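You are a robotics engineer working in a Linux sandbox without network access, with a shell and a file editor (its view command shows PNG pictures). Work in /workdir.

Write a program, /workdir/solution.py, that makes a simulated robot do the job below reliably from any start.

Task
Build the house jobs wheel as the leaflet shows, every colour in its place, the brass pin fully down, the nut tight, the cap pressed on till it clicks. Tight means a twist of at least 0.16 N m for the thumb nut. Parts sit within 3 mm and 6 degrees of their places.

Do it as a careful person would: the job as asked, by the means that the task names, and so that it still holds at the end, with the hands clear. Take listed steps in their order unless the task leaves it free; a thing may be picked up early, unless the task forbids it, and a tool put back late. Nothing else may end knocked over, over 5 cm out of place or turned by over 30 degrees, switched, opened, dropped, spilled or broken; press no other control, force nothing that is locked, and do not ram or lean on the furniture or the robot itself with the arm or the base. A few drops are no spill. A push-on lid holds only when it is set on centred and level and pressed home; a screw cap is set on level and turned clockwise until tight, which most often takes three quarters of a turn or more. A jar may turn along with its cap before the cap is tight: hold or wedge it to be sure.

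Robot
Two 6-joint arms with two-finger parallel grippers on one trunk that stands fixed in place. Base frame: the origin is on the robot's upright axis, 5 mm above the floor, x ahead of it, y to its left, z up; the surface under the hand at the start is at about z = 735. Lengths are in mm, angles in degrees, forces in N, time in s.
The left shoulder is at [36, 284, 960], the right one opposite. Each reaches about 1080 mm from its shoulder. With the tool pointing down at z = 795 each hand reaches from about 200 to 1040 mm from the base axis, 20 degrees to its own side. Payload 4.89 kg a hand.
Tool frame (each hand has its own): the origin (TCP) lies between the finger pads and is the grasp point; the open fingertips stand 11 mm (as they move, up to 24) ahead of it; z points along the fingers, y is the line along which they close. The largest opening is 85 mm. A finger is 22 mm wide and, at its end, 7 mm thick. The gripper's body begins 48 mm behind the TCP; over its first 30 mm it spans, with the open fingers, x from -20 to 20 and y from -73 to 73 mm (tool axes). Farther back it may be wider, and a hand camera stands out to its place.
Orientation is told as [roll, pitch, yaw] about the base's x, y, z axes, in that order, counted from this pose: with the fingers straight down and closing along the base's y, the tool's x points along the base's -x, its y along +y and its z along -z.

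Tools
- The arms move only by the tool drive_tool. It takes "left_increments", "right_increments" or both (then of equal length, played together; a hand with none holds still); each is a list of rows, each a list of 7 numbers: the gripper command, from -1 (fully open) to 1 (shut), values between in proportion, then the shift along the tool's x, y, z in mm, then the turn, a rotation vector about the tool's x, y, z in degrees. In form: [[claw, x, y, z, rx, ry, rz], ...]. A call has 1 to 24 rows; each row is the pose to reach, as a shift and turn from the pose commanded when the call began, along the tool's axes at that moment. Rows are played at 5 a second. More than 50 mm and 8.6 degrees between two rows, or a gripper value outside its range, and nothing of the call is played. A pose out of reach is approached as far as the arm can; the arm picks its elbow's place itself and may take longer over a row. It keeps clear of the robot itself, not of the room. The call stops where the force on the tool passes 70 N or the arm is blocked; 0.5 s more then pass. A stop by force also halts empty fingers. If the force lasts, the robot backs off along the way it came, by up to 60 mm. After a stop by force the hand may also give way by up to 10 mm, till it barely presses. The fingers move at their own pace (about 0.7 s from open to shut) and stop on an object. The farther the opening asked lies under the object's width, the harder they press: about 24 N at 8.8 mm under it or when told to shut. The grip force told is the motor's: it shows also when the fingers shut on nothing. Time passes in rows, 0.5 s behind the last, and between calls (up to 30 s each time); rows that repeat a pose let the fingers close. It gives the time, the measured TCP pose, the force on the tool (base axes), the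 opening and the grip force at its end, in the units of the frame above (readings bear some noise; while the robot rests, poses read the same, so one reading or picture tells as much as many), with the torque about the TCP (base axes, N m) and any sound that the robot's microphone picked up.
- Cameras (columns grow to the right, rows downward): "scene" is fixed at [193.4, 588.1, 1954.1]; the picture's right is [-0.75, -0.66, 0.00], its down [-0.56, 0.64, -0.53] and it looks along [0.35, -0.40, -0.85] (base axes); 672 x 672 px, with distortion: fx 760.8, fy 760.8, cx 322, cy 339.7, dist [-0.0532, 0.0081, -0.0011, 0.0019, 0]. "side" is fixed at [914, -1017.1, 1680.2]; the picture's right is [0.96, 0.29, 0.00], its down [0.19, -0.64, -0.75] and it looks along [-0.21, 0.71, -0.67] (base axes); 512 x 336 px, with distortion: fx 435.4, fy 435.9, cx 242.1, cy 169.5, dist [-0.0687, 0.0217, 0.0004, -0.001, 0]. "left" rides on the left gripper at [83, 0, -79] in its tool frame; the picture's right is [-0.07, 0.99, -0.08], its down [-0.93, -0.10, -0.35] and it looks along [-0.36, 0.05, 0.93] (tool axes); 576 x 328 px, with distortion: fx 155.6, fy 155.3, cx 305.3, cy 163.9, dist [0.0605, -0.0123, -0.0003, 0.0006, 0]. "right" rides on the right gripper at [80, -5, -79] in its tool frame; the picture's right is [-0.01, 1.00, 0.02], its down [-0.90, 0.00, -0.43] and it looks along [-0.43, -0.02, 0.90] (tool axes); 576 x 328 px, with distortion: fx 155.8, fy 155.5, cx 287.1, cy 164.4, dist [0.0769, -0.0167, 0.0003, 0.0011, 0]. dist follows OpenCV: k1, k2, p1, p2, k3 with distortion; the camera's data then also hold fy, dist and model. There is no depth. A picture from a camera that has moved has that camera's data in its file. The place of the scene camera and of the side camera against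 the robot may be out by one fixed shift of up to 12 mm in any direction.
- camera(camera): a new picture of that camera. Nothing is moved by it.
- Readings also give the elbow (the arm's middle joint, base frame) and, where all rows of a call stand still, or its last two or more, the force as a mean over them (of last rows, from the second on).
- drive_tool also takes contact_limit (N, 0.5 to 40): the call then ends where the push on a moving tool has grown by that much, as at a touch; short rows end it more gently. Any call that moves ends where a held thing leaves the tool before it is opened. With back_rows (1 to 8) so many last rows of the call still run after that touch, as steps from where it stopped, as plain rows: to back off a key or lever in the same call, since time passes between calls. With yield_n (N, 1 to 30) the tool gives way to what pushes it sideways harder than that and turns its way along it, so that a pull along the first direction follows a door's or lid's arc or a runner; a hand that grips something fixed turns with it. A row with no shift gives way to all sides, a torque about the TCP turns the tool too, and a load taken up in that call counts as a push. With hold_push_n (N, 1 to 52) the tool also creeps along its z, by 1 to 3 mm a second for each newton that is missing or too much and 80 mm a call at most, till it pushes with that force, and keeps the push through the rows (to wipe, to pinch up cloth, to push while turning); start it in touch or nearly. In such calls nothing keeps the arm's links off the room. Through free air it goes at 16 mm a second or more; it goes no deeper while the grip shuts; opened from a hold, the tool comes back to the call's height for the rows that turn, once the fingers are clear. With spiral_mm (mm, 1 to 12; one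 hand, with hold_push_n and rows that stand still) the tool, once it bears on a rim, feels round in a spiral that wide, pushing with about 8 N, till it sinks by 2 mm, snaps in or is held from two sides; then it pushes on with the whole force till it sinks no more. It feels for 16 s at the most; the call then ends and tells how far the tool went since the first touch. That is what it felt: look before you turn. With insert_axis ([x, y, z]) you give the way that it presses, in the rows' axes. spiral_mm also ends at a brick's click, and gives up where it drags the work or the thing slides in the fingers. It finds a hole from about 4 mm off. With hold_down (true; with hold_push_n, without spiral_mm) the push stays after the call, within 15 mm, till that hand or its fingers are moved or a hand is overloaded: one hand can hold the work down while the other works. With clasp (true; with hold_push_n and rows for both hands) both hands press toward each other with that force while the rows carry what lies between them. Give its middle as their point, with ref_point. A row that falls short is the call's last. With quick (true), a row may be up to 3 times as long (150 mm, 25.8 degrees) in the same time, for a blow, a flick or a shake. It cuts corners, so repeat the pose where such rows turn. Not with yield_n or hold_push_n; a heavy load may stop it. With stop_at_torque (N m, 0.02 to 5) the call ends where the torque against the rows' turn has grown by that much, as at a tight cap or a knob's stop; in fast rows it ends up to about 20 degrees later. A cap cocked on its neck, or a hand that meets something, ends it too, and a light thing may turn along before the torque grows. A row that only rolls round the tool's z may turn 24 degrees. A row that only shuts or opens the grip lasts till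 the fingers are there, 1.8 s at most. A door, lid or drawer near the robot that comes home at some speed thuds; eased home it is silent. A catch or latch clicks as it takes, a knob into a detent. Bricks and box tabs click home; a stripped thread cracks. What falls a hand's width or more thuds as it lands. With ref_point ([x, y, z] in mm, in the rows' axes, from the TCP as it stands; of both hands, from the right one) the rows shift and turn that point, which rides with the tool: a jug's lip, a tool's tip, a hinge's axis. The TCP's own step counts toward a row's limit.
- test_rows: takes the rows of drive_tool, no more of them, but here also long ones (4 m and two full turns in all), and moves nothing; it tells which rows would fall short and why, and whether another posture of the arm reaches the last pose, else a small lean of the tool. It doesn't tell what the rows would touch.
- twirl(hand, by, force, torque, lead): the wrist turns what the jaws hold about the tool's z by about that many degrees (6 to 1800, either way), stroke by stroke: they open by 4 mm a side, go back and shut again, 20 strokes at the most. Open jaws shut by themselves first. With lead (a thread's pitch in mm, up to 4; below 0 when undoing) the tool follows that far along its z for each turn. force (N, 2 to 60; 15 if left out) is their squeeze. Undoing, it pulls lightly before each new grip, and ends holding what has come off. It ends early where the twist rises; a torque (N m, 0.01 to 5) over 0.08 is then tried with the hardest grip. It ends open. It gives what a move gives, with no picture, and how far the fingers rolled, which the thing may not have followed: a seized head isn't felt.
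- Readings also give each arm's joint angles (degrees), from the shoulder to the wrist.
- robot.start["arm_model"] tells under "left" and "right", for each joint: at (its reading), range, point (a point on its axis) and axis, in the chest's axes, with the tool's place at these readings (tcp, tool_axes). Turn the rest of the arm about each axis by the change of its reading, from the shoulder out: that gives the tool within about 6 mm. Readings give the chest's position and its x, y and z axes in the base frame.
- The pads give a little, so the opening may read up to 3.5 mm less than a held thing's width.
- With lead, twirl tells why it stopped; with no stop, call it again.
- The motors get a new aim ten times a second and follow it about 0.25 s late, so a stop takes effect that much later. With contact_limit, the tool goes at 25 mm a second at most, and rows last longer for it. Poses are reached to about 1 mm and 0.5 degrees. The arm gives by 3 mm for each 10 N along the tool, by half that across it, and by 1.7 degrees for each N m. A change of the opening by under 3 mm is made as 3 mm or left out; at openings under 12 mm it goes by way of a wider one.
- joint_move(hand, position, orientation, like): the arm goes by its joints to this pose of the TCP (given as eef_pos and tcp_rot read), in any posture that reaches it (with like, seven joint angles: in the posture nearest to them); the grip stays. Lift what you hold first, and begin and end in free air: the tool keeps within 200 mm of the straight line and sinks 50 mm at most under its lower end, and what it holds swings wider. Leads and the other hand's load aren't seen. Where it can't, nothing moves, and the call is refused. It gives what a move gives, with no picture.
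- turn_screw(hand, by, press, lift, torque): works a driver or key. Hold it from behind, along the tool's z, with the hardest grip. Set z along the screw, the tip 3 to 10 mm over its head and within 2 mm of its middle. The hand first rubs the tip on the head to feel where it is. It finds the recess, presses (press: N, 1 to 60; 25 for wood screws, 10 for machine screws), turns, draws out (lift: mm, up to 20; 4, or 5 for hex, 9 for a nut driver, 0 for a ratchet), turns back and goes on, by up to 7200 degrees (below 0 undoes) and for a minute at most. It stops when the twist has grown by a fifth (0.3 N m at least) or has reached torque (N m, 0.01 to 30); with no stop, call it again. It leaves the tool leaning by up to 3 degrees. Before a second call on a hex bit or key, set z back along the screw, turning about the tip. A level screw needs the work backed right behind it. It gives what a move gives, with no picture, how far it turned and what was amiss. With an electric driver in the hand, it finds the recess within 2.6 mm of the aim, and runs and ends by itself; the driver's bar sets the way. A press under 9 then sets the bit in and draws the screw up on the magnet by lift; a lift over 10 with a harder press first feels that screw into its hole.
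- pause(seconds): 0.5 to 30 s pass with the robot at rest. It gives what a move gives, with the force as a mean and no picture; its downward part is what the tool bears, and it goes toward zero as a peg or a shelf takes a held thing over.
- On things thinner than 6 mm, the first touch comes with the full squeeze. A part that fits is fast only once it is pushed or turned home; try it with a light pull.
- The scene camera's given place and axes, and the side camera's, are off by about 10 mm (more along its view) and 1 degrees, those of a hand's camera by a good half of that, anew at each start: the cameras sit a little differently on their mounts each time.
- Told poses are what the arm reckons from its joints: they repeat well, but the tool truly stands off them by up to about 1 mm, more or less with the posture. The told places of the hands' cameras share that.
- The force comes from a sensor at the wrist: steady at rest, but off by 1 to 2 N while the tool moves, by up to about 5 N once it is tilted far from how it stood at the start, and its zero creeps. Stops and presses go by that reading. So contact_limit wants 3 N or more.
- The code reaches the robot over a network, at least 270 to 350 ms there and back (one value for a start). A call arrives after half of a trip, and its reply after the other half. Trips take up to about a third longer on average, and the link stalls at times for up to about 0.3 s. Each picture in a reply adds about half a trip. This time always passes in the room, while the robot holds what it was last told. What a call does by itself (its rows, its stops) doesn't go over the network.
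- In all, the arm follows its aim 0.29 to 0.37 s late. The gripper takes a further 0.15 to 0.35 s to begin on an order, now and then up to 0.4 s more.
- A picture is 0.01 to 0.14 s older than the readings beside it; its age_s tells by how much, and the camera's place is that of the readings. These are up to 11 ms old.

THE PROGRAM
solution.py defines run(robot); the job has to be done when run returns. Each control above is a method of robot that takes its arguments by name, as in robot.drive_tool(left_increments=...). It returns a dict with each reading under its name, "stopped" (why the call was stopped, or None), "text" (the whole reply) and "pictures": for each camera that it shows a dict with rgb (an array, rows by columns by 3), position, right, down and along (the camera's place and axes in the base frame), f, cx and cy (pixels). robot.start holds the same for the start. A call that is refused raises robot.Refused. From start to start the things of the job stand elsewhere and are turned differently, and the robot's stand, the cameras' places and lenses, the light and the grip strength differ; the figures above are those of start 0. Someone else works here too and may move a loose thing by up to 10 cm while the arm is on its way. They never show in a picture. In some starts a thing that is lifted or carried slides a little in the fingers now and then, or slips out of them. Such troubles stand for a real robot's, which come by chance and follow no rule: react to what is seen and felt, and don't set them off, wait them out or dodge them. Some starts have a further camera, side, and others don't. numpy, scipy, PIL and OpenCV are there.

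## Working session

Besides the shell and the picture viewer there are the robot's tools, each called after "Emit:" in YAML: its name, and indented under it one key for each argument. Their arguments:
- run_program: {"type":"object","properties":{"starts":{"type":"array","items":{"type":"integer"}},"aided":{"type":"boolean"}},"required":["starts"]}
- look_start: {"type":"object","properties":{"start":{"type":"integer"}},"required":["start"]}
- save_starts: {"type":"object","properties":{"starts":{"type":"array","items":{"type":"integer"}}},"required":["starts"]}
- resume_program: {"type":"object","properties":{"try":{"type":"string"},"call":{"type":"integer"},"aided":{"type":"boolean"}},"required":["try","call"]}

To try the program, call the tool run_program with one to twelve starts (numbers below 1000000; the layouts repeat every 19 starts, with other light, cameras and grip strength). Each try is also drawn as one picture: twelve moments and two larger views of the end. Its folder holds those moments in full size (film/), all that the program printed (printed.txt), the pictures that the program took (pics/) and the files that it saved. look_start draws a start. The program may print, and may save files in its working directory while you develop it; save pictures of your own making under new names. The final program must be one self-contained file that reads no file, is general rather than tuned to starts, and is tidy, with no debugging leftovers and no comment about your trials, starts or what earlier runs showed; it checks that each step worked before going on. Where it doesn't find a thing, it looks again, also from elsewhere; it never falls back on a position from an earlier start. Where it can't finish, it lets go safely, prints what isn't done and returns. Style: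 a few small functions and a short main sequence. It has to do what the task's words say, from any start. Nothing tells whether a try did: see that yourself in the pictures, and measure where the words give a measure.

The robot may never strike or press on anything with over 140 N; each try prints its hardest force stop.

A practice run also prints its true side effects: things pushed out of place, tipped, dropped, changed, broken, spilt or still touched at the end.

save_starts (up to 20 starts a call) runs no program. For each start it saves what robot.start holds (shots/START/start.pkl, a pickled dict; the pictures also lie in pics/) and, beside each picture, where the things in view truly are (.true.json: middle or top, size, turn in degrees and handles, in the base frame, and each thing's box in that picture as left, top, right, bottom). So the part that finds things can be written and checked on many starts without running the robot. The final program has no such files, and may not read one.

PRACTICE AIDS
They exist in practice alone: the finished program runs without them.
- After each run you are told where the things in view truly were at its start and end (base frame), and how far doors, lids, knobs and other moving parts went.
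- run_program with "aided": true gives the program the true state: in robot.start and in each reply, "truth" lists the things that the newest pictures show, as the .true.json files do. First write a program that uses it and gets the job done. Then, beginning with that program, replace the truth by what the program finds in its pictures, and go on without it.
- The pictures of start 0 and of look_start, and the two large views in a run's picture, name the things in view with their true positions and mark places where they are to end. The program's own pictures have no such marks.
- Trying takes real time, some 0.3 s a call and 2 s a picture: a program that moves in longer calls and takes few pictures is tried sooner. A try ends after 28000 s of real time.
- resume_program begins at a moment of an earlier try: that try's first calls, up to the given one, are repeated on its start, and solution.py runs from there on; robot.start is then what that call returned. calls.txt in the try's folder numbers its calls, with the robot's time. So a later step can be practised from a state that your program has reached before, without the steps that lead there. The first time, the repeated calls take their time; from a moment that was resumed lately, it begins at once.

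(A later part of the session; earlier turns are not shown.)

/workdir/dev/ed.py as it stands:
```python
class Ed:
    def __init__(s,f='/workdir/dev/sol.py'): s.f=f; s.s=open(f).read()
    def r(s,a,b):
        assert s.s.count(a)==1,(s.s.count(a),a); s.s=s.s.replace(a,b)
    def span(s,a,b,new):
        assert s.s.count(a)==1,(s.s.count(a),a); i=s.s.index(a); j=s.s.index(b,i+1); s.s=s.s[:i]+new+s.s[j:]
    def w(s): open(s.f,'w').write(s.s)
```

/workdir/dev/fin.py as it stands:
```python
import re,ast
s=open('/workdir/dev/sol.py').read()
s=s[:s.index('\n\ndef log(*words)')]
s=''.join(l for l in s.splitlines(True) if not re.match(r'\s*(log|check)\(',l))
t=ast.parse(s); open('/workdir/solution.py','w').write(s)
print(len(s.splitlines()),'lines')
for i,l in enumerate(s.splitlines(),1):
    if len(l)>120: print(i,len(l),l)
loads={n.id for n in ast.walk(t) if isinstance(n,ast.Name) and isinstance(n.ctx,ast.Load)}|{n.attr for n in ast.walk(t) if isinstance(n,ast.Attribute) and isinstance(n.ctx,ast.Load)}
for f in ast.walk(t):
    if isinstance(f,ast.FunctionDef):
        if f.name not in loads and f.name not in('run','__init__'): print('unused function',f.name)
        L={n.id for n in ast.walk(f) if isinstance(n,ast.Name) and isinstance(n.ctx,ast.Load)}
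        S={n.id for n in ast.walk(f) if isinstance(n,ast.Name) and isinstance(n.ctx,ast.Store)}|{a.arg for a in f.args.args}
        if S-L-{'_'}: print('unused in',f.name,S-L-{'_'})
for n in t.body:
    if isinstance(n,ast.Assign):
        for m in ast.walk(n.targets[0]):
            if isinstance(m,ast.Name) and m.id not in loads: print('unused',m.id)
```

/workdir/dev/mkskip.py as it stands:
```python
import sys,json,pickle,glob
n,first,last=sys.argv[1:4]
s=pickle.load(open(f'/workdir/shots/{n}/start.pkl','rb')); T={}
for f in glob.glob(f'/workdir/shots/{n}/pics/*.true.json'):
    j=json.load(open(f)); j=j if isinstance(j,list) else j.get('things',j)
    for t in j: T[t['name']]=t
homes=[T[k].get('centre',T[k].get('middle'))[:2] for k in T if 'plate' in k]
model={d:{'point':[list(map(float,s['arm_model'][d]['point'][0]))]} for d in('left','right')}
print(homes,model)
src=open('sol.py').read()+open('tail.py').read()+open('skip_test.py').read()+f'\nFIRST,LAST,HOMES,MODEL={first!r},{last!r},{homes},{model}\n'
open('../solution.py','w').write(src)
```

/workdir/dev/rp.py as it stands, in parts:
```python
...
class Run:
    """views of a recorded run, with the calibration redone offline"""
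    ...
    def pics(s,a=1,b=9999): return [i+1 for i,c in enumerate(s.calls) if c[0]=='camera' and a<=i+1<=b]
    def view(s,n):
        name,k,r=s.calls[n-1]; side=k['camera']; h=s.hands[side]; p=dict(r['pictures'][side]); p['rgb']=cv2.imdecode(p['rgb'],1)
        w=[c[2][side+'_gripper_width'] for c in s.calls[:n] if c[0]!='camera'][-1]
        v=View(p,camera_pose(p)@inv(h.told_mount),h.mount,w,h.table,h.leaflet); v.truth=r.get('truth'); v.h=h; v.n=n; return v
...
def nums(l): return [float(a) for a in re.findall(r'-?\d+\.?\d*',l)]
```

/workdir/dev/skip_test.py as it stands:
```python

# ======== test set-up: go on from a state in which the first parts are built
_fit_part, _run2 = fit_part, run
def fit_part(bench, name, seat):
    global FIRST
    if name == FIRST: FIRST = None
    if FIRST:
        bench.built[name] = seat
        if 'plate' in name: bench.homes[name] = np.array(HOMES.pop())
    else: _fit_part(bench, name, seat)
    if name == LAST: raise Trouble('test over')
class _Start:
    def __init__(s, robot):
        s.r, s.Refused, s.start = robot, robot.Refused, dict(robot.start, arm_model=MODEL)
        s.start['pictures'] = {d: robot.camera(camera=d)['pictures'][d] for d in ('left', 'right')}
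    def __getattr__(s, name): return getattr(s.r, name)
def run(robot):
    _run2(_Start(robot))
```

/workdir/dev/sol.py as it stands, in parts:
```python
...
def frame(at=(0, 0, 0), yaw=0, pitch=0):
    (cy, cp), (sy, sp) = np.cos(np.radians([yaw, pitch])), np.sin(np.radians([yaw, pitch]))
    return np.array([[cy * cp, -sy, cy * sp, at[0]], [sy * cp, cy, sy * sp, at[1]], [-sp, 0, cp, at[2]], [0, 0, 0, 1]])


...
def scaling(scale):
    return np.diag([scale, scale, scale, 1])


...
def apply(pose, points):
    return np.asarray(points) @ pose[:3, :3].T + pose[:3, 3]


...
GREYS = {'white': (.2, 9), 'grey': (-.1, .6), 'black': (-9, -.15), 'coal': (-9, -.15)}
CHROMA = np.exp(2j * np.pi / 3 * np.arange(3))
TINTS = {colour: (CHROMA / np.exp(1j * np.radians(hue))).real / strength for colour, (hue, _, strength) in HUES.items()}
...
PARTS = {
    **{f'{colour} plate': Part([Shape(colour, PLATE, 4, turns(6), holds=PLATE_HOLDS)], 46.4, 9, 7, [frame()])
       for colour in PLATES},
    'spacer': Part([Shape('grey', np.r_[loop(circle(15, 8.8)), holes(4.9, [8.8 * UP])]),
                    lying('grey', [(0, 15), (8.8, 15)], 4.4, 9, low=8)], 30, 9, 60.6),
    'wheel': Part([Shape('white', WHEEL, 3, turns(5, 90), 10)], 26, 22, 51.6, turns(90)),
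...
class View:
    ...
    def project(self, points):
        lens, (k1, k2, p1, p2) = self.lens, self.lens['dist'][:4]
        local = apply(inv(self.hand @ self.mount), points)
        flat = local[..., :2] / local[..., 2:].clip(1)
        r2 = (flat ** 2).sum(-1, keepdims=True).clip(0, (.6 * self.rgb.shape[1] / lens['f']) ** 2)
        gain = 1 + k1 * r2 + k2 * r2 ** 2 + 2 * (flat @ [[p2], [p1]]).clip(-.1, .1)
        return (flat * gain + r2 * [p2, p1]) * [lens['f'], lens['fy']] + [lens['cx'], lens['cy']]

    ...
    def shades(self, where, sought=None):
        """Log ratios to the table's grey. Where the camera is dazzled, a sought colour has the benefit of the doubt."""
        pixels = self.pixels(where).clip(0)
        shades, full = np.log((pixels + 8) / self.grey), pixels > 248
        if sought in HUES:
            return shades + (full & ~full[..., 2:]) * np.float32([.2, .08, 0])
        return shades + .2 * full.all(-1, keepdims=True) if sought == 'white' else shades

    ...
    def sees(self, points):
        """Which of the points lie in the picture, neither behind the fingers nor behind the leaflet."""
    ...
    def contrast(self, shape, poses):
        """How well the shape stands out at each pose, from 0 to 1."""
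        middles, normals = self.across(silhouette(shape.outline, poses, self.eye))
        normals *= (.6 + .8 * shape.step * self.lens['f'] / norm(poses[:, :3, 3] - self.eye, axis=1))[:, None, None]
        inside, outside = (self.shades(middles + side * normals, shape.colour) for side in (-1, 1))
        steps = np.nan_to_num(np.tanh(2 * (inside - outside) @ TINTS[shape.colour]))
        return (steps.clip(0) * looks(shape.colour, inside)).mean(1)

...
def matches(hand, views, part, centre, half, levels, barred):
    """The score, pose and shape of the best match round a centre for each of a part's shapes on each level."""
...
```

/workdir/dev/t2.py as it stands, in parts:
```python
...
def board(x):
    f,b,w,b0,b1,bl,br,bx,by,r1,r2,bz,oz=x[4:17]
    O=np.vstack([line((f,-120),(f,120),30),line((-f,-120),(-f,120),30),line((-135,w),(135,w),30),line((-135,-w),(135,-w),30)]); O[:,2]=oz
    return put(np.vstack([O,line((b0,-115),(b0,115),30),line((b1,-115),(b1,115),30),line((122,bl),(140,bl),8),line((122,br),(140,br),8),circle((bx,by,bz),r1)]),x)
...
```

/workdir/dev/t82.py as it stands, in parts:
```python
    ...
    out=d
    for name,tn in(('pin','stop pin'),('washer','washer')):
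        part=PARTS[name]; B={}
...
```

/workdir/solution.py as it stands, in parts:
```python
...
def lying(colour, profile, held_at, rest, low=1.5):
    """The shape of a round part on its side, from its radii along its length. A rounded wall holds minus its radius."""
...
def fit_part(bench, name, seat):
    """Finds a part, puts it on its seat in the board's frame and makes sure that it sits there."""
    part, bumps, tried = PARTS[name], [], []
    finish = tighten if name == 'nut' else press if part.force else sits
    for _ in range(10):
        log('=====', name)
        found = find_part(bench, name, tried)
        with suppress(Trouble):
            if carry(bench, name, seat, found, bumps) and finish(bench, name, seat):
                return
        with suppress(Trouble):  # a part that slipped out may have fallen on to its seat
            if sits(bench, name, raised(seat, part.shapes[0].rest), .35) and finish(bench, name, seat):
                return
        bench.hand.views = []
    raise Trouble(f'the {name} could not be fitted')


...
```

```bash
cd /workdir/dev; cat > t89.py <<'E'
from rp import *
r=Run('034_start2040'); part=PARTS['spacer']
a=[int(nums(l)[0]) for l in r.log if ' drawing ' in l][-1]; b=[int(nums(l)[0]) for l in r.log if ' calibrated ' in l][-1]
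V={'right':[r.view(n) for n in r.pics(a+1)[:7]],'left':[r.view(n) for n in r.pics(b+1)[:7]]}
h=r.hands['right']; true=frame([584,-154,h.board[2,3]],0)@scaling(h.scale)
for v in V['right']+V['left']:
    P=apply(true,[[0,0,29],[14,8,15]])
    if v.sees(P).all() and norm(v.eye-P[0])<400: s=v.shades(v.project(P[None]))[0]; print(v.n,s[0],s[1],abs(s[0]@CHROMA).round(2),v.contrast(part.shapes[1],true[None]))
sol.GREYS['steel']=(-.3,.6)
for tint in((-2.5,1.5,6),(-2,-.5,2.5),(-2.5,0,4)):
    sol.TINTS['steel']=tint; p=part._replace(shapes=[part.shapes[1]._replace(colour='steel')])
    for s,h in r.hands.items():
        print(tint,s,['%.2f@%d'%(sc,norm(pose[:2,3]-true[:2,3])) for sc,pose,_ in matches(h,V[s],p,[690,270*h.sign,0],(440,490),(0,12,22),[])])
E
OMP_NUM_THREADS=1 python t89.py
```

```text
33 [0.15 0.14 0.15] [ 0.32  0.17 -0.09] 0.01 [0.26]
35 [ 0.02  0.   -0.02] [-0.01 -0.03 -0.07] 0.04 [0.19]
66 [0.13 0.1  0.12] [ 0.29  0.12 -0.15] 0.02 [0.33]
68 [-0.04 -0.07 -0.1 ] [ 0.11 -0.02 -0.2 ] 0.05 [0.05]
(-2.5, 1.5, 6) left ['0.60@746', '0.48@262', '0.42@244']
(-2.5, 1.5, 6) right ['0.44@384', '0.40@76', '0.38@247']
(-2, -0.5, 2.5) left ['0.24@248', '0.25@238', '0.20@226']
(-2, -0.5, 2.5) right ['0.26@294', '0.38@2', '0.22@1']
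(-2.5, 0, 4) left ['0.45@746', '0.36@262', '0.31@70']
(-2.5, 0, 4) right ['0.31@199', '0.37@76', '0.29@75']
```

```bash
cd /workdir/dev; python - <<'E'
from ed import Ed
e=Ed()
e.r("""'coal': (-9, -.15)}""","""'coal': (-9, -.15), 'steel': (-.3, .6)}""")
e.r("""orange=(.8, -.5, -.5))""","""orange=(.8, -.5, -.5), steel=(-2.6, -.6, 3.2))""")
e.r("lying('grey', ","lying('steel', ")
e.w()
E
python mkskip.py 7 spacer wheel; sed -i 's/for _ in range(10):/for _ in range(3):/' ../solution.py
```

```text
[[810.0, 200.0], [479.0, 142.0], [592.0, 176.0], [703.0, 129.0]] {'left': {'point': [[60.0, 420.0, 0.0]]}, 'right': {'point': [[60.0, -420.0, 0.0]]}}
```

Emit:
resume_program:
  try: "033_start2040"
  call: 263
  aided: true

```text
start 2040: the program ran to its end; ended at 942 s after 205 calls; force stops 0; side effects: none; picture: runs/035_start2040/film.png
truly, at the start (base frame, mm): jobs board middle [657.0, -115.0, 780.0], turned -95.0 degrees; dishes plate middle [810.0, 200.0, 745.0], turned 77.0 degrees; bins plate middle [479.0, 142.0, 745.0], turned -109.0 degrees; hob plate middle [592.0, 176.0, 745.0], turned 79.0 degrees; alarms plate middle [703.0, 129.0, 745.0], turned -101.0 degrees; spacer middle [929.0, -450.0, 745.0], turned -146.0 degrees; rota wheel middle [709.0, -361.0, 752.0], turned -88.0 degrees; washer middle [302.0, -208.0, 743.0], turned 123.0 degrees; room peg middle [420.0, -190.0, 758.0], turned -86.0 degrees; room peg middle [582.0, -387.0, 758.0], turned 77.0 degrees; room peg middle [485.0, -448.0, 758.0], turned -75.0 degrees; room peg middle [332.0, -353.0, 758.0], turned -105.0 degrees; stop pin middle [590.0, -624.0, 760.0], turned 134.0 degrees; thumb nut middle [370.0, -461.0, 748.0], turned -102.0 degrees; end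 cap middle [726.0, -514.0, 748.0], turned 43.0 degrees; peg holder middle [546.0, -406.0, 750.0], turned -81.0 degrees
truly, at the end (base frame, mm): jobs board middle [657.0, -115.0, 780.0], turned -95.0 degrees; dishes plate middle [739.0, -122.0, 760.0], turned -95.0 degrees; bins plate middle [633.0, -211.0, 760.0], turned 174.0 degrees; hob plate middle [544.0, -105.0, 760.0], turned 85.0 degrees; alarms plate middle [650.0, -16.0, 760.0], turned -5.0 degrees; spacer middle [642.0, -114.0, 760.0], turned 152.0 degrees; rota wheel middle [641.0, -114.0, 776.0], turned -95.0 degrees; washer middle [302.0, -208.0, 743.0], turned 123.0 degrees; room peg middle [420.0, -190.0, 758.0], turned -86.0 degrees; room peg middle [582.0, -387.0, 758.0], turned 77.0 degrees; room peg middle [485.0, -448.0, 758.0], turned -75.0 degrees; room peg middle [332.0, -353.0, 758.0], turned -105.0 degrees; stop pin middle [590.0, -624.0, 760.0], turned 134.0 degrees; thumb nut middle [370.0, -461.0, 748.0], turned -102.0 degrees; end cap middle [726.0, -514.0, 748.0], turned 43.0 degrees; peg holder middle [546.0, -406.0, 750.0], turned -81.0 degrees
Not done: wheel, pin, washer, nut, cap, blue peg, green peg, yellow peg, red peg (test over).
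real 321 clock 942.2 troubles 2 drops 0 spirals 0 snap 0
```

```bash
cd /workdir/dev; cp final_b.py ../solution.py; grep -v -e locate -e ' board ' $(ls -d ../runs/03*_start2040 | tail -1)/log.txt | awk '!/match/ || $4>.4' | cut -c1-140 | sed -n 6,45p
```

```text
  56   626 ===== spacer
  75   666 seek spacer 0.41 [ 772.   -360.    740.07] None
  79   674   match 0.45 [ 715.01 -362.18  740.07] 0.09 0
  79   674 seek spacer 0.38 [ 706.   -298.    740.07] None
  83   683   match 0.50 [ 713.19 -359.22  744.15] 0.41 0
  83   683 seek spacer 0.36 [ 712.   -424.    740.07] None
  87   692   match 0.42 [ 712.39 -354.85  740.07] 0.30 0
  87   692 seek spacer 0.34 [ 720.   -508.    740.07] None
  91   700   match 0.49 [ 714.15 -361.32  747.25] 0.54 0
  91   700 seek spacer 0.34 [ 648.   -362.    740.07] None
  95   709   match 0.44 [ 711.96 -362.85  740.07] 0.28 0
  95   709 seek spacer 0.33 [ 738.   -386.    740.07] None
 129   773 seek spacer 0.48 [ 832.56 -173.78  753.03] None
 133   790   match 0.56 [ 584.95 -154.25  754.33] 0.89 1
 133   790   match 0.46 [ 584.94 -154.24  754.39] 0.89 1
 133   790 seek spacer 0.42 [ 584.23 -155.57  752.87] ([ 584.95 -154.25  754.33] 1)
 133   790 plan 649.62 94.83 (-2.77 60.00 15.00)
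 135   797   truth-part [-0.93  0.27 -0.66] [584.0, -154.0, 770.0] yaw 86.00 tilt 90
 137   801     > r contac=4 [601.6, -154.9, 814.4] F [2.9, -0.3, 1.2] Tz 0.02 w 44.50 stopped in row 5: CONTACT
 137   801 TROUBLE the fingers met something
 141   806 sits 0.22 [-0.32 -0.28 -0.  ] 0.00 0.00
 141   806   truth-part [-58.24 -40.27  10.19] [584.0, -154.0, 770.0] yaw 86.00 tilt 90
 141   806 seen False 0.00
 141   806 ===== spacer
 159   843 seek spacer 0.48 [ 832.56 -173.78  753.03] None
 163   860   match 0.64 [ 585.4  -153.89  753.29] 1.00 1
 163   860   match 0.45 [ 585.42 -153.9   753.26] 1.00 1
 163   860 seek spacer 0.44 [ 586.24 -153.73  752.87] ([ 585.4  -153.89  753.29] 1)
 163   860 plan 172.39 107.60 (-3.42 -40.00 -90.00)
 165   866   truth-part [-1.02  0.05 -0.31] [584.0, -154.0, 770.0] yaw 86.00 tilt 90
 172   882 in hand 0.78 [-0.28 -0.    0.    0.    0.    0.  ]
 172   882   truth-held [-0.26  0.43  0.84] [642.0, -113.0, 838.0] yaw 152.00 tilt 0
 174   887 sink 0.18
 175   891 sink 0.52
 175   891 home [-0.18  0.42 -0.48]
 180   898 sits 0.72 [-0.5  -0.09  0.  ] 0.00 0.00
 180   898   truth-part [-0.46 -0.73  0.19] [642.0, -114.0, 760.0] yaw 152.00 tilt 0
 180   898 seen True 0.45
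 180   898 ===== wheel
 184   906   match 0.83 [ 710.07 -361.37  740.07] 1.00 0
```

```bash
cd /workdir/dev; sed "s/(('pin','stop pin'),('washer','washer'))/(('spacer','spacer'),)/" t82.py > t90.py; export OMP_NUM_THREADS=1; (timeout 570 python t90.py '021*' '025*' '022*' > /tmp/a1 2>&1 &  timeout 570 python t90.py '023*' > /tmp/a2 2>&1; wait); cat /tmp/a1 /tmp/a2 | sed 's/_start/ /; s/| spacer//'
```

```text
021 57  t0 0.88@1 0.31@498 -> 0.87*1.00 0.21*0.00 =0
021 59  t0 0.92@1 0.29@472 -> 0.86*0.97 0.23*0.00 =0
021 60  t0 0.91@1 0.34@420 -> 0.87*1.00 0.29*0.00 =0
021 62  t0 0.81@1 0.26@256 -> 0.87*1.00 0.30*0.00 =0
021 65  t0 0.74@0 0.40@698 -> 0.82*1.00 0.19*0.00 =0
022 68  t0 0.91@0 0.37@1215 -> 0.87*1.00 0.19*0.00 =0
022 69  t0 0.90@1 0.30@480 -> 0.87*1.00 0.25*0.00 =0
022 70  t0 0.93@1 0.34@1131 -> 0.87*1.00 0.25*0.00 =0
022 71  t0 0.87@1 0.32@561 -> 0.87*1.00 0.28*0.00 =0
022 73  t0 0.90@1 0.40@776 -> 0.87*1.00 0.21*0.00 =0
022 75  t0 0.90@1 0.41@301 -> 0.87*1.00 0.07*0.00 =0
022 81  t0 0.85@1 0.37@231 -> 0.87*1.00 0.29*0.00 =0
022 91  t0 0.93@0 0.31@489 -> 0.87*1.00 0.24*0.00 =0
025 113  t0 0.91@1 0.46@296 -> 0.87*1.00 0.22*0.00 =0
025 116  t0 0.92@1 0.29@1243 -> 0.87*1.00 0.20*0.00 =0
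025 117  t0 0.92@1 0.35@481 -> 0.87*1.00 0.30*0.12 =0
025 118  t0 0.88@0 0.34@1287 -> 0.87*1.00 0.33*0.00 =0
025 119  t0 0.86@1 0.34@231 -> 0.87*1.00 0.27*0.00 =0
025 120  t0 0.89@0 0.28@576 -> 0.86*1.00 0.32*0.25 =0
023 100  t0 0.85@1 0.29@513 -> 0.87*1.00 0.26*0.00 =0
023 101  t0 0.84@0 0.29@579 -> 0.84*1.00 0.29*0.00 =0
023 102  t0 0.84@1 0.38@302 -> 0.54*0.97 0.23*0.00 =0
023 103  t0 0.77@1 0.40@1270 -> 0.87*1.00 0.21*0.00 =0
023 104  t0 0.87@1 0.34@1168 -> 0.87*1.00 0.36*0.11 =0
023 105  t0 0.91@1 0.46@338 -> 0.87*1.00 0.30*0.00 =0
023 106  t0 0.90@2 0.34@1212 -> 0.87*1.00 0.16*0.00 =0
023 107  t0 0.88@3 0.28@453 -> 0.85*1.00 0.21*0.00 =0
023 108  t0 0.88@1 0.30@1125 -> 0.86*1.00 0.24*0.00 =0
023 109  t0 0.79@1 0.30@439 -> 0.87*1.00 0.25*0.00 =0
023 110  t0 0.94@0 0.34@1250 -> 0.87*1.00 0.22*0.00 =0
023 111  t0 0.91@1 0.38@775 -> 0.87*1.00 0.11*0.00 =0
```

```bash
cd /workdir/dev; python - <<'E'
from ed import Ed
e=Ed()
e.r("# Tints are the channel weights that make a colour stand out.\n","# Tints are the channel weights that make a colour stand out: coal is black beside a darker hole, steel grey on wood.\n")
e.w()
E
cp sol.py sol_v10.py; python fin.py; cp ../solution.py final_c.py; diff final_b.py final_c.py; tail -14 ../solution.py
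```

```text
1072 lines
120c120
< # Tints are the channel weights that make a colour stand out.
---
> # Tints are the channel weights that make a colour stand out: coal is black beside a darker hole, steel grey on wood.
123c123
< GREYS = {'white': (.2, 9), 'grey': (-.1, .6), 'black': (-9, -.15), 'coal': (-9, -.15)}
---
> GREYS = {'white': (.2, 9), 'grey': (-.1, .6), 'black': (-9, -.15), 'coal': (-9, -.15), 'steel': (-.3, .6)}
127c127
<              yellow=(.5, .25, -1.1), orange=(.8, -.5, -.5))
---
>              yellow=(.5, .25, -1.1), orange=(.8, -.5, -.5), steel=(-2.6, -.6, 3.2))
170c170
< def lying(colour, profile, held_at, rest):
---
> def lying(colour, profile, held_at, rest, low=1.5):
180c180
<     return Shape(colour, outline, 2, turns(12), 1.5, turns(180), rest, frame([-held_at, 0, radius], 0, 90))
---
>     return Shape(colour, outline, 2, turns(12), low, turns(180), rest, frame([-held_at, 0, radius], 0, 90))
193c193,194
<     'spacer': Part([Shape('grey', np.r_[loop(circle(15, 8.8)), holes(4.9, [8.8 * UP])])], 30, 9, 60.6),
---
>     'spacer': Part([Shape('grey', np.r_[loop(circle(15, 8.8)), holes(4.9, [8.8 * UP])]),
>                     lying('steel', [(0, 15), (8.8, 15)], 4.4, 9, low=8)], 30, 9, 60.6),

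def run(robot):
    bench = Bench(robot)
    try:
        for name, seat in steps(*prepare(bench)).items():
            fit_part(bench, name, seat)
            bench.built[name] = seat
        square_wheel(bench)
    except (Trouble, robot.Refused) as trouble:
        missing = ', '.join(name for name in PARTS if name not in bench.built) or 'squaring the wheel'
        print(f'Not done: {missing} ({trouble}).')
    with suppress(Trouble, robot.Refused):
        bench.hand.grip(bench.hand.opening or bench.hand.width + SLACK)
        bench.hand.park()
```

Emit:
run_program:
  starts: [4001,4002,4004,4005,4007,4008,4009,4011,4012,4014,4016,4017]
  aided: false

```text
start 4001: the program ran to its end; ended at 1210 s after 570 calls; force stops 0; side effects: none; picture: runs/036_start4001/film.png
truly, at the start (base frame, mm): jobs board middle [690.0, 27.0, 782.0], turned -107.0 degrees; alarms plate middle [865.0, 273.0, 747.0], turned -90.0 degrees; bins plate middle [757.0, 307.0, 747.0], turned 89.0 degrees; hob plate middle [508.0, 297.0, 747.0], turned 124.0 degrees; dishes plate middle [665.0, 298.0, 747.0], turned 83.0 degrees; spacer middle [916.0, -356.0, 747.0], turned -141.0 degrees; rota wheel middle [741.0, -271.0, 754.0], turned -57.0 degrees; washer middle [660.0, -423.0, 745.0], turned -178.0 degrees; room peg middle [792.0, -391.0, 760.0], turned -145.0 degrees; room peg middle [486.0, -150.0, 760.0], turned 159.0 degrees; room peg middle [495.0, -292.0, 760.0], turned 48.0 degrees; room peg middle [617.0, -157.0, 760.0], turned 71.0 degrees; stop pin middle [668.0, -427.0, 768.0], turned -145.0 degrees; thumb nut middle [504.0, -456.0, 750.0], turned -139.0 degrees; end cap middle [946.0, -303.0, 750.0], turned 52.0 degrees; peg holder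 middle [588.0, -328.0, 766.0], turned -96.0 degrees
truly, at the end (base frame, mm): jobs board middle [690.0, 27.0, 782.0], turned -107.0 degrees; alarms plate middle [769.0, 4.0, 762.0], turned -107.0 degrees; bins plate middle [646.0, -63.0, 762.0], turned 164.0 degrees; hob plate middle [580.0, 60.0, 762.0], turned 74.0 degrees; dishes plate middle [702.0, 126.0, 762.0], turned -17.0 degrees; spacer middle [675.0, 32.0, 762.0], turned -122.0 degrees; rota wheel middle [675.0, 32.0, 779.0], turned -16.0 degrees; washer middle [675.0, 32.0, 793.0], turned -127.0 degrees; room peg middle [733.0, 16.0, 781.0], turned -103.0 degrees; room peg middle [659.0, -25.0, 781.0], turned 173.0 degrees; room peg middle [618.0, 49.0, 781.0], turned 76.0 degrees; room peg middle [691.0, 90.0, 781.0], turned 87.0 degrees; stop pin middle [693.0, -2.0, 769.0], turned -180.0 degrees; thumb nut middle [674.0, 32.0, 804.0], turned -61.0 degrees; end cap middle [674.0, 32.0, 821.0], turned 97.0 degrees; peg holder middle [588.0, -328.0, 766.0], turned -96.0 degrees

start 4002: the program ran to its end; ended at 958 s after 431 calls; force stops 0; side effects: none; picture: runs/036_start4002/film.png
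truly, at the start (base frame, mm): jobs board middle [662.0, 106.0, 768.0], turned -111.0 degrees; dishes plate middle [892.0, 454.0, 735.0], turned -132.0 degrees; bins plate middle [511.0, 403.0, 735.0], turned 8.0 degrees; hob plate middle [777.0, 378.0, 735.0], turned -106.0 degrees; alarms plate middle [679.0, 345.0, 735.0], turned -107.0 degrees; spacer middle [911.0, -252.0, 735.0], turned 113.0 degrees; rota wheel middle [725.0, -213.0, 742.0], turned -90.0 degrees; washer middle [461.0, -150.0, 734.0], turned -104.0 degrees; room peg middle [585.0, -407.0, 748.0], turned -179.0 degrees; room peg middle [712.0, -395.0, 748.0], turned -130.0 degrees; room peg middle [417.0, -167.0, 748.0], turned 106.0 degrees; room peg middle [434.0, -123.0, 748.0], turned 11.0 degrees; stop pin middle [588.0, -347.0, 750.0], turned -55.0 degrees; thumb nut middle [871.0, -305.0, 738.0], turned -116.0 degrees; end cap middle [757.0, -349.0, 738.0], turned 158.0 degrees; peg holder middle [528.0, -162.0, 740.0], turned -83.0 degrees
truly, at the end (base frame, mm): jobs board middle [663.0, 105.0, 768.0], turned -111.0 degrees; dishes plate middle [733.0, 79.0, 749.0], turned -111.0 degrees; bins plate middle [618.0, 27.0, 749.0], turned 160.0 degrees; hob plate middle [565.0, 143.0, 749.0], turned 69.0 degrees; alarms plate middle [680.0, 194.0, 749.0], turned -21.0 degrees; rota wheel middle [649.0, 111.0, 764.0], turned -20.0 degrees; washer middle [649.0, 111.0, 778.0], turned -50.0 degrees; room peg middle [700.0, 92.0, 766.0], turned -140.0 degrees; room peg middle [630.0, 60.0, 767.0], turned -90.0 degrees; room peg middle [598.0, 130.0, 766.0], turned 117.0 degrees; room peg middle [668.0, 162.0, 767.0], turned 21.0 degrees; stop pin middle [664.0, 79.0, 756.0], turned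 43.0 degrees; thumb nut middle [649.0, 110.0, 787.0], turned 74.0 degrees; end cap middle [649.0, 110.0, 803.0], turned -160.0 degrees; peg holder middle [528.0, -162.0, 740.0], turned -83.0 degrees

start 4004: the program ran to its end; ended at 1050 s after 475 calls; force stops 0; side effects: none; picture: runs/036_start4004/film.png
truly, at the start (base frame, mm): jobs board middle [638.0, 42.0, 773.0], turned -87.0 degrees; alarms plate middle [351.0, 267.0, 738.0], turned 84.0 degrees; bins plate middle [791.0, 325.0, 738.0], turned -91.0 degrees; hob plate middle [697.0, 321.0, 738.0], turned 85.0 degrees; dishes plate middle [535.0, 292.0, 738.0], turned 84.0 degrees; spacer middle [389.0, -229.0, 738.0], turned 7.0 degrees; rota wheel middle [721.0, -230.0, 745.0], turned 2.0 degrees; washer middle [824.0, -344.0, 735.0], turned 91.0 degrees; room peg middle [642.0, -426.0, 751.0], turned -107.0 degrees; room peg middle [436.0, -178.0, 751.0], turned 88.0 degrees; room peg middle [724.0, -383.0, 751.0], turned 62.0 degrees; room peg middle [477.0, -395.0, 751.0], turned 144.0 degrees; stop pin middle [810.0, -472.0, 753.0], turned -133.0 degrees; thumb nut middle [480.0, -223.0, 740.0], turned -5.0 degrees; end cap middle [875.0, -249.0, 741.0], turned -95.0 degrees; peg holder middle [575.0, -254.0, 742.0], turned 86.0 degrees
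truly, at the end (base frame, mm): jobs board middle [639.0, 40.0, 773.0], turned -86.0 degrees; alarms plate middle [721.0, 46.0, 753.0], turned -86.0 degrees; bins plate middle [629.0, -59.0, 753.0], turned -176.0 degrees; hob plate middle [525.0, 33.0, 753.0], turned 94.0 degrees; dishes plate middle [616.0, 138.0, 753.0], turned 4.0 degrees; spacer middle [623.0, 40.0, 753.0], turned 25.0 degrees; rota wheel middle [623.0, 40.0, 769.0], turned 3.0 degrees; washer middle [623.0, 40.0, 784.0], turned 123.0 degrees; room peg middle [683.0, 44.0, 772.0], turned -61.0 degrees; room peg middle [627.0, -20.0, 771.0], turned 120.0 degrees; room peg middle [564.0, 37.0, 772.0], turned 111.0 degrees; room peg middle [620.0, 100.0, 771.0], turned -149.0 degrees; stop pin middle [652.0, 14.0, 759.0], turned -161.0 degrees; thumb nut middle [623.0, 39.0, 794.0], turned -54.0 degrees; end cap middle [623.0, 39.0, 811.0], turned -63.0 degrees; peg holder middle [575.0, -254.0, 742.0], turned 86.0 degrees

start 4005: the program ran to its end; ended at 985 s after 440 calls; force stops 0; side effects: none; picture: runs/036_start4005/film.png
truly, at the start (base frame, mm): jobs board middle [561.0, -2.0, 777.0], turned -87.0 degrees; alarms plate middle [474.0, 236.0, 743.0], turned -166.0 degrees; bins plate middle [781.0, 212.0, 743.0], turned 94.0 degrees; hob plate middle [668.0, 239.0, 743.0], turned 69.0 degrees; dishes plate middle [923.0, 316.0, 743.0], turned 106.0 degrees; spacer middle [760.0, -524.0, 743.0], turned 145.0 degrees; rota wheel middle [765.0, -320.0, 750.0], turned -72.0 degrees; washer middle [952.0, -364.0, 741.0], turned -41.0 degrees; room peg middle [770.0, -455.0, 756.0], turned -1.0 degrees; room peg middle [493.0, -341.0, 756.0], turned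 0.0 degrees; room peg middle [835.0, -22.0, 756.0], turned -74.0 degrees; room peg middle [624.0, -204.0, 749.0], turned 142.0 degrees; stop pin middle [505.0, -297.0, 758.0], turned 139.0 degrees; thumb nut middle [887.0, -492.0, 745.0], turned -45.0 degrees; end cap middle [757.0, -107.0, 746.0], turned 95.0 degrees; peg holder middle [587.0, -347.0, 748.0], turned -79.0 degrees
truly, at the end (base frame, mm): jobs board middle [560.0, -1.0, 777.0], turned -87.0 degrees; alarms plate middle [641.0, 3.0, 757.0], turned -87.0 degrees; bins plate middle [549.0, -98.0, 757.0], turned -177.0 degrees; hob plate middle [450.0, -7.0, 757.0], turned 93.0 degrees; dishes plate middle [540.0, 93.0, 757.0], turned 3.0 degrees; spacer middle [545.0, -2.0, 757.0], turned -164.0 degrees; rota wheel middle [545.0, -2.0, 774.0], turned 4.0 degrees; washer middle [545.0, -2.0, 788.0], turned -82.0 degrees; room peg middle [603.0, 2.0, 776.0], turned 47.0 degrees; room peg middle [549.0, -59.0, 776.0], turned 48.0 degrees; room peg middle [487.0, -6.0, 776.0], turned -52.0 degrees; room peg middle [541.0, 56.0, 776.0], turned 11.0 degrees; stop pin middle [573.0, -27.0, 764.0], turned 109.0 degrees; thumb nut middle [545.0, -2.0, 798.0], turned 165.0 degrees; end cap middle [545.0, -2.0, 814.0], turned 111.0 degrees; peg holder middle [587.0, -347.0, 748.0], turned -79.0 degrees

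start 4007: the program ran to its end; ended at 998 s after 452 calls; force stops 0; side effects: none; picture: runs/036_start4007/film.png
truly, at the start (base frame, mm): jobs board middle [663.0, 20.0, 772.0], turned -98.0 degrees; dishes plate middle [665.0, 242.0, 742.0], turned -61.0 degrees; bins plate middle [929.0, 381.0, 742.0], turned -179.0 degrees; hob plate middle [765.0, 322.0, 742.0], turned -105.0 degrees; alarms plate middle [536.0, 382.0, 742.0], turned -77.0 degrees; spacer middle [476.0, -338.0, 742.0], turned 178.0 degrees; rota wheel middle [756.0, -212.0, 748.0], turned -138.0 degrees; washer middle [925.0, -287.0, 740.0], turned 71.0 degrees; room peg middle [701.0, -479.0, 753.0], turned 100.0 degrees; room peg middle [476.0, -290.0, 753.0], turned -22.0 degrees; room peg middle [870.0, -384.0, 753.0], turned 58.0 degrees; room peg middle [561.0, -358.0, 753.0], turned -21.0 degrees; stop pin middle [945.0, -370.0, 755.0], turned -117.0 degrees; thumb nut middle [973.0, -235.0, 744.0], turned 51.0 degrees; end cap middle [682.0, -435.0, 745.0], turned 173.0 degrees; peg holder middle [630.0, -297.0, 746.0], turned -51.0 degrees
truly, at the end (base frame, mm): jobs board middle [663.0, 20.0, 772.0], turned -98.0 degrees; dishes plate middle [733.0, 10.0, 755.0], turned -98.0 degrees; bins plate middle [637.0, -62.0, 755.0], turned 172.0 degrees; hob plate middle [565.0, 34.0, 755.0], turned 82.0 degrees; alarms plate middle [661.0, 106.0, 755.0], turned -8.0 degrees; spacer middle [650.0, 22.0, 755.0], turned 174.0 degrees; rota wheel middle [650.0, 22.0, 769.0], turned -99.0 degrees; washer middle [650.0, 22.0, 782.0], turned 90.0 degrees; room peg middle [701.0, 14.0, 771.0], turned 134.0 degrees; room peg middle [642.0, -29.0, 771.0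], turned 13.0 degrees; room peg middle [599.0, 30.0, 771.0], turned 77.0 degrees; room peg middle [658.0, 73.0, 771.0], turned 33.0 degrees; stop pin middle [669.0, -5.0, 761.0], turned -175.0 degrees; thumb nut middle [649.0, 22.0, 791.0], turned 47.0 degrees; end cap middle [649.0, 22.0, 805.0], turned -134.0 degrees; peg holder middle [630.0, -297.0, 746.0], turned -51.0 degrees

start 4008: the program ran to its end; ended at 1000 s after 475 calls; force stops 0; side effects: none; picture: runs/036_start4008/film.png
truly, at the start (base frame, mm): jobs board middle [634.0, 95.0, 780.0], turned -101.0 degrees; dishes plate middle [697.0, 340.0, 749.0], turned -87.0 degrees; bins plate middle [421.0, 357.0, 749.0], turned 64.0 degrees; hob plate middle [545.0, 388.0, 749.0], turned 96.0 degrees; alarms plate middle [776.0, 367.0, 749.0], turned 80.0 degrees; spacer middle [741.0, -353.0, 749.0], turned -178.0 degrees; rota wheel middle [713.0, -205.0, 755.0], turned -72.0 degrees; washer middle [620.0, -348.0, 747.0], turned -135.0 degrees; room peg middle [392.0, -113.0, 761.0], turned 69.0 degrees; room peg middle [453.0, -276.0, 761.0], turned -78.0 degrees; room peg middle [595.0, -292.0, 761.0], turned -65.0 degrees; room peg middle [481.0, -166.0, 761.0], turned -43.0 degrees; stop pin middle [393.0, -2.0, 763.0], turned 118.0 degrees; thumb nut middle [622.0, -393.0, 752.0], turned 173.0 degrees; end cap middle [791.0, -274.0, 752.0], turned -134.0 degrees; peg holder middle [540.0, -213.0, 754.0], turned -91.0 degrees
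truly, at the end (base frame, mm): jobs board middle [635.0, 95.0, 780.0], turned -101.0 degrees; dishes plate middle [705.0, 83.0, 762.0], turned -100.0 degrees; bins plate middle [605.0, 14.0, 762.0], turned 169.0 degrees; hob plate middle [537.0, 114.0, 762.0], turned 79.0 degrees; alarms plate middle [636.0, 182.0, 762.0], turned -11.0 degrees; rota wheel middle [621.0, 98.0, 777.0], turned -10.0 degrees; washer middle [621.0, 98.0, 789.0], turned -87.0 degrees; room peg middle [673.0, 89.0, 779.0], turned 73.0 degrees; room peg middle [612.0, 47.0, 779.0], turned -44.0 degrees; room peg middle [570.0, 107.0, 779.0], turned -29.0 degrees; room peg middle [630.0, 150.0, 779.0], turned -20.0 degrees; stop pin middle [640.0, 70.0, 768.0], turned 34.0 degrees; thumb nut middle [621.0, 98.0, 799.0], turned -99.0 degrees; end cap middle [621.0, 98.0, 813.0], turned -99.0 degrees; peg holder middle [540.0, -213.0, 754.0], turned -91.0 degrees

start 4009: the program ran to its end; ended at 1012 s after 462 calls; force stops 0; side effects: none; picture: runs/036_start4009/film.png
truly, at the start (base frame, mm): jobs board middle [678.0, 77.0, 770.0], turned -93.0 degrees; dishes plate middle [443.0, 299.0, 739.0], turned -14.0 degrees; bins plate middle [707.0, 303.0, 739.0], turned 90.0 degrees; hob plate middle [606.0, 319.0, 739.0], turned -57.0 degrees; alarms plate middle [846.0, 365.0, 739.0], turned 82.0 degrees; spacer middle [799.0, -405.0, 739.0], turned -133.0 degrees; rota wheel middle [731.0, -204.0, 745.0], turned -67.0 degrees; washer middle [412.0, -228.0, 737.0], turned -10.0 degrees; room peg middle [738.0, -440.0, 751.0], turned 155.0 degrees; room peg middle [808.0, -320.0, 751.0], turned 13.0 degrees; room peg middle [512.0, -233.0, 751.0],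 turned -98.0 degrees; room peg middle [472.0, -53.0, 751.0], turned 7.0 degrees; stop pin middle [751.0, -341.0, 753.0], turned -9.0 degrees; thumb nut middle [570.0, -451.0, 741.0], turned -104.0 degrees; end cap middle [917.0, -342.0, 742.0], turned 11.0 degrees; peg holder middle [602.0, -276.0, 743.0], turned -74.0 degrees
truly, at the end (base frame, mm): jobs board middle [646.0, 30.0, 770.0], turned -93.0 degrees; dishes plate middle [719.0, 26.0, 752.0], turned -93.0 degrees; bins plate middle [627.0, -55.0, 752.0], turned 177.0 degrees; hob plate middle [546.0, 35.0, 752.0], turned 87.0 degrees; alarms plate middle [636.0, 118.0, 752.0], turned -3.0 degrees; spacer middle [632.0, 31.0, 752.0], turned -88.0 degrees; rota wheel middle [632.0, 31.0, 767.0], turned -3.0 degrees; washer middle [632.0, 31.0, 780.0], turned 2.0 degrees; room peg middle [685.0, 28.0, 769.0], turned -166.0 degrees; room peg middle [629.0, -21.0, 769.0], turned 54.0 degrees; room peg middle [579.0, 34.0, 769.0], turned -73.0 degrees; room peg middle [635.0, 85.0, 769.0], turned 22.0 degrees; stop pin middle [655.0, 5.0, 758.0], turned -20.0 degrees; thumb nut middle [632.0, 31.0, 789.0], turned -155.0 degrees; end cap middle [632.0, 31.0, 804.0], turned 40.0 degrees; peg holder middle [602.0, -276.0, 743.0], turned -74.0 degrees

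start 4011: the program ran to its end; ended at 1209 s after 580 calls; force stops 0; side effects: none; picture: runs/036_start4011/film.png
truly, at the start (base frame, mm): jobs board middle [685.0, -27.0, 779.0], turned -77.0 degrees; dishes plate middle [734.0, 252.0, 747.0], turned -84.0 degrees; bins plate middle [622.0, 220.0, 747.0], turned -92.0 degrees; hob plate middle [838.0, 328.0, 747.0], turned -97.0 degrees; alarms plate middle [449.0, 108.0, 747.0], turned -167.0 degrees; spacer middle [899.0, -393.0, 747.0], turned -82.0 degrees; rota wheel middle [772.0, -303.0, 753.0], turned -80.0 degrees; washer middle [682.0, -474.0, 745.0], turned -169.0 degrees; room peg middle [417.0, -285.0, 759.0], turned 11.0 degrees; room peg middle [415.0, -97.0, 759.0], turned 173.0 degrees; room peg middle [811.0, -412.0, 759.0], turned 17.0 degrees; room peg middle [767.0, -465.0, 759.0], turned 161.0 degrees; stop pin middle [644.0, -368.0, 761.0], turned -29.0 degrees; thumb nut middle [450.0, -153.0, 750.0], turned 129.0 degrees; end cap middle [633.0, -278.0, 750.0], turned -48.0 degrees; peg holder middle [529.0, -354.0, 751.0], turned -89.0 degrees
truly, at the end (base frame, mm): jobs board middle [686.0, -26.0, 779.0], turned -78.0 degrees; dishes plate middle [759.0, -10.0, 761.0], turned -78.0 degrees; bins plate middle [691.0, -116.0, 761.0], turned -167.0 degrees; hob plate middle [585.0, -49.0, 761.0], turned 102.0 degrees; alarms plate middle [652.0, 57.0, 761.0], turned 12.0 degrees; spacer middle [672.0, -29.0, 761.0], turned -47.0 degrees; rota wheel middle [672.0, -29.0, 776.0], turned -77.0 degrees; washer middle [671.0, -29.0, 789.0], turned -128.0 degrees; room peg middle [725.0, -17.0, 778.0], turned 39.0 degrees; room peg middle [684.0,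 -81.0, 778.0], turned -160.0 degrees; room peg middle [619.0, -40.0, 778.0], turned 59.0 degrees; room peg middle [660.0, 24.0, 778.0], turned -123.0 degrees; stop pin middle [701.0, -48.0, 767.0], turned -36.0 degrees; thumb nut middle [672.0, -29.0, 799.0], turned 102.0 degrees; end cap middle [672.0, -29.0, 814.0], turned -36.0 degrees; peg holder middle [529.0, -354.0, 751.0], turned -89.0 degrees

start 4012: the program ran to its end; ended at 1100 s after 515 calls; force stops 0; side effects: none; picture: runs/036_start4012/film.png
truly, at the start (base frame, mm): jobs board middle [690.0, 123.0, 767.0], turned -74.0 degrees; alarms plate middle [835.0, 412.0, 735.0], turned -97.0 degrees; bins plate middle [632.0, 398.0, 735.0], turned 77.0 degrees; hob plate middle [742.0, 392.0, 735.0], turned 93.0 degrees; dishes plate middle [481.0, 498.0, 735.0], turned -178.0 degrees; spacer middle [514.0, -134.0, 735.0], turned -180.0 degrees; rota wheel middle [790.0, -107.0, 741.0], turned -78.0 degrees; washer middle [911.0, -335.0, 733.0], turned 25.0 degrees; room peg middle [784.0, -270.0, 747.0], turned 171.0 degrees; room peg middle [552.0, -340.0, 747.0], turned 45.0 degrees; room peg middle [662.0, -67.0, 747.0], turned -106.0 degrees; room peg middle [835.0, -275.0, 747.0], turned -66.0 degrees; stop pin middle [949.0, -161.0, 749.0], turned 3.0 degrees; thumb nut middle [668.0, -380.0, 737.0], turned -15.0 degrees; end cap middle [1034.0, -201.0, 738.0], turned 43.0 degrees; peg holder middle [619.0, -211.0, 739.0], turned -82.0 degrees
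truly, at the end (base frame, mm): jobs board middle [691.0, 123.0, 767.0], turned -74.0 degrees; alarms plate middle [764.0, 144.0, 748.0], turned -74.0 degrees; bins plate middle [701.0, 32.0, 748.0], turned -164.0 degrees; hob plate middle [589.0, 95.0, 748.0], turned 106.0 degrees; dishes plate middle [651.0, 206.0, 748.0], turned 16.0 degrees; spacer middle [676.0, 120.0, 748.0], turned -148.0 degrees; rota wheel middle [676.0, 120.0, 764.0], turned -74.0 degrees; washer middle [676.0, 120.0, 777.0], turned 55.0 degrees; room peg middle [730.0, 134.0, 766.0], turned -161.0 degrees; room peg middle [691.0, 67.0, 766.0], turned 102.0 degrees; room peg middle [624.0, 105.0, 766.0], turned -89.0 degrees; room peg middle [662.0, 173.0, 766.0], turned -5.0 degrees; stop pin middle [707.0, 102.0, 755.0], turned -37.0 degrees; thumb nut middle [676.0, 119.0, 787.0], turned -57.0 degrees; end cap middle [676.0, 119.0, 802.0], turned 73.0 degrees; peg holder middle [619.0, -211.0, 739.0], turned -82.0 degrees

start 4014: the program ran to its end; ended at 1454 s after 706 calls; force stops 0; side effects: none; picture: runs/036_start4014/film.png
truly, at the start (base frame, mm): jobs board middle [655.0, 72.0, 772.0], turned -95.0 degrees; alarms plate middle [881.0, 325.0, 737.0], turned 6.0 degrees; bins plate middle [425.0, 413.0, 737.0], turned 53.0 degrees; hob plate middle [608.0, 355.0, 737.0], turned -86.0 degrees; dishes plate middle [693.0, 332.0, 737.0], turned -101.0 degrees; spacer middle [437.0, -363.0, 737.0], turned -22.0 degrees; rota wheel middle [739.0, -193.0, 744.0], turned -81.0 degrees; washer middle [690.0, -411.0, 735.0], turned 50.0 degrees; room peg middle [412.0, -184.0, 750.0], turned -46.0 degrees; room peg middle [726.0, -361.0, 750.0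], turned -30.0 degrees; room peg middle [501.0, -296.0, 750.0], turned -102.0 degrees; room peg middle [608.0, -181.0, 750.0], turned 170.0 degrees; stop pin middle [530.0, -225.0, 752.0], turned -91.0 degrees; thumb nut middle [658.0, -309.0, 740.0], turned 75.0 degrees; end cap middle [935.0, -218.0, 740.0], turned 28.0 degrees; peg holder middle [562.0, -235.0, 742.0], turned -91.0 degrees
truly, at the end (base frame, mm): jobs board middle [589.0, 24.0, 772.0], turned -90.0 degrees; alarms plate middle [670.0, 25.0, 752.0], turned -90.0 degrees; bins plate middle [574.0, -73.0, 752.0], turned 180.0 degrees; hob plate middle [475.0, 25.0, 752.0], turned 90.0 degrees; dishes plate middle [573.0, 121.0, 752.0], turned 0.0 degrees; spacer middle [573.0, 25.0, 752.0], turned 8.0 degrees; rota wheel middle [573.0, 25.0, 768.0], turned -89.0 degrees; washer middle [573.0, 24.0, 783.0], turned 99.0 degrees; room peg middle [633.0, 25.0, 771.0], turned -31.0 degrees; room peg middle [574.0, -35.0, 770.0], turned 93.0 degrees; room peg middle [514.0, 24.0, 771.0], turned -71.0 degrees; room peg middle [573.0, 84.0, 771.0], turned -127.0 degrees; stop pin middle [600.0, -2.0, 759.0], turned -135.0 degrees; thumb nut middle [573.0, 24.0, 793.0], turned -120.0 degrees; end cap middle [573.0, 24.0, 810.0], turned -33.0 degrees; peg holder middle [562.0, -237.0, 742.0], turned -90.0 degrees

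start 4016: the program ran to its end; ended at 986 s after 440 calls; force stops 0; side effects: none; picture: runs/036_start4016/film.png
truly, at the start (base frame, mm): jobs board middle [657.0, -115.0, 780.0], turned -95.0 degrees; dishes plate middle [810.0, 200.0, 745.0], turned 77.0 degrees; bins plate middle [479.0, 142.0, 745.0], turned -109.0 degrees; hob plate middle [592.0, 176.0, 745.0], turned 79.0 degrees; alarms plate middle [703.0, 129.0, 745.0], turned -101.0 degrees; spacer middle [929.0, -450.0, 745.0], turned -146.0 degrees; rota wheel middle [709.0, -361.0, 752.0], turned -88.0 degrees; washer middle [302.0, -208.0, 743.0], turned 123.0 degrees; room peg middle [420.0, -190.0, 758.0], turned -86.0 degrees; room peg middle [582.0, -387.0, 758.0], turned 77.0 degrees; room peg middle [485.0, -448.0, 758.0], turned -75.0 degrees; room peg middle [332.0, -353.0, 758.0], turned -105.0 degrees; stop pin middle [590.0, -624.0, 760.0], turned 134.0 degrees; thumb nut middle [370.0, -461.0, 748.0], turned -102.0 degrees; end cap middle [726.0, -514.0, 748.0], turned 43.0 degrees; peg holder middle [546.0, -406.0, 750.0], turned -81.0 degrees
truly, at the end (base frame, mm): jobs board middle [658.0, -116.0, 780.0], turned -95.0 degrees; dishes plate middle [740.0, -123.0, 760.0], turned -95.0 degrees; bins plate middle [633.0, -212.0, 760.0], turned 175.0 degrees; hob plate middle [545.0, -105.0, 760.0], turned 85.0 degrees; alarms plate middle [651.0, -17.0, 760.0], turned -5.0 degrees; spacer middle [642.0, -114.0, 760.0], turned 150.0 degrees; rota wheel middle [642.0, -114.0, 776.0], turned -96.0 degrees; washer middle [642.0, -114.0, 791.0], turned 119.0 degrees; room peg middle [702.0, -120.0, 779.0], turned -94.0 degrees; room peg middle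 [637.0, -173.0, 779.0], turned 100.0 degrees; room peg middle [583.0, -108.0, 779.0], turned -36.0 degrees; room peg middle [648.0, -54.0, 779.0], turned -48.0 degrees; stop pin middle [666.0, -144.0, 767.0], turned 130.0 degrees; thumb nut middle [642.0, -114.0, 802.0], turned -175.0 degrees; end cap middle [642.0, -114.0, 818.0], turned 68.0 degrees; peg holder middle [546.0, -406.0, 750.0], turned -81.0 degrees

start 4017: the program ran to its end; ended at 1040 s after 492 calls; force stops 0; side effects: none; picture: runs/036_start4017/film.png
truly, at the start (base frame, mm): jobs board middle [807.0, 54.0, 779.0], turned -90.0 degrees; alarms plate middle [992.0, 337.0, 747.0], turned -91.0 degrees; bins plate middle [899.0, 279.0, 747.0], turned -76.0 degrees; hob plate middle [742.0, 349.0, 747.0], turned -66.0 degrees; dishes plate middle [588.0, 300.0, 747.0], turned 22.0 degrees; spacer middle [1033.0, -382.0, 747.0], turned -100.0 degrees; rota wheel middle [878.0, -231.0, 753.0], turned -83.0 degrees; washer middle [858.0, -434.0, 745.0], turned -50.0 degrees; room peg middle [714.0, -395.0, 759.0], turned -143.0 degrees; room peg middle [656.0, -357.0, 759.0], turned 23.0 degrees; room peg middle [795.0, -127.0, 759.0], turned -90.0 degrees; room peg middle [586.0, 112.0, 759.0], turned -50.0 degrees; stop pin middle [939.0, -377.0, 761.0], turned 176.0 degrees; thumb nut middle [817.0, -348.0, 750.0], turned 113.0 degrees; end cap middle [788.0, -457.0, 750.0], turned -143.0 degrees; peg holder middle [714.0, -241.0, 752.0], turned -90.0 degrees
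truly, at the end (base frame, mm): jobs board middle [799.0, 53.0, 779.0], turned -91.0 degrees; alarms plate middle [873.0, 53.0, 761.0], turned -91.0 degrees; bins plate middle [784.0, -34.0, 761.0], turned 180.0 degrees; hob plate middle [697.0, 55.0, 761.0], turned 89.0 degrees; dishes plate middle [786.0, 142.0, 761.0], turned -1.0 degrees; spacer middle [785.0, 54.0, 761.0], turned -71.0 degrees; rota wheel middle [785.0, 54.0, 776.0], turned -91.0 degrees; washer middle [785.0, 54.0, 788.0], turned -5.0 degrees; room peg middle [839.0, 53.0, 777.0], turned -99.0 degrees; room peg middle [785.0, 0.0, 777.0], turned 65.0 degrees; room peg middle [732.0, 54.0, 778.0], turned -76.0 degrees; room peg middle [785.0, 107.0, 777.0], turned -79.0 degrees; stop pin middle [809.0, 29.0, 767.0], turned 132.0 degrees; thumb nut middle [785.0, 53.0, 798.0], turned -84.0 degrees; end cap middle [785.0, 53.0, 813.0], turned -113.0 degrees
```

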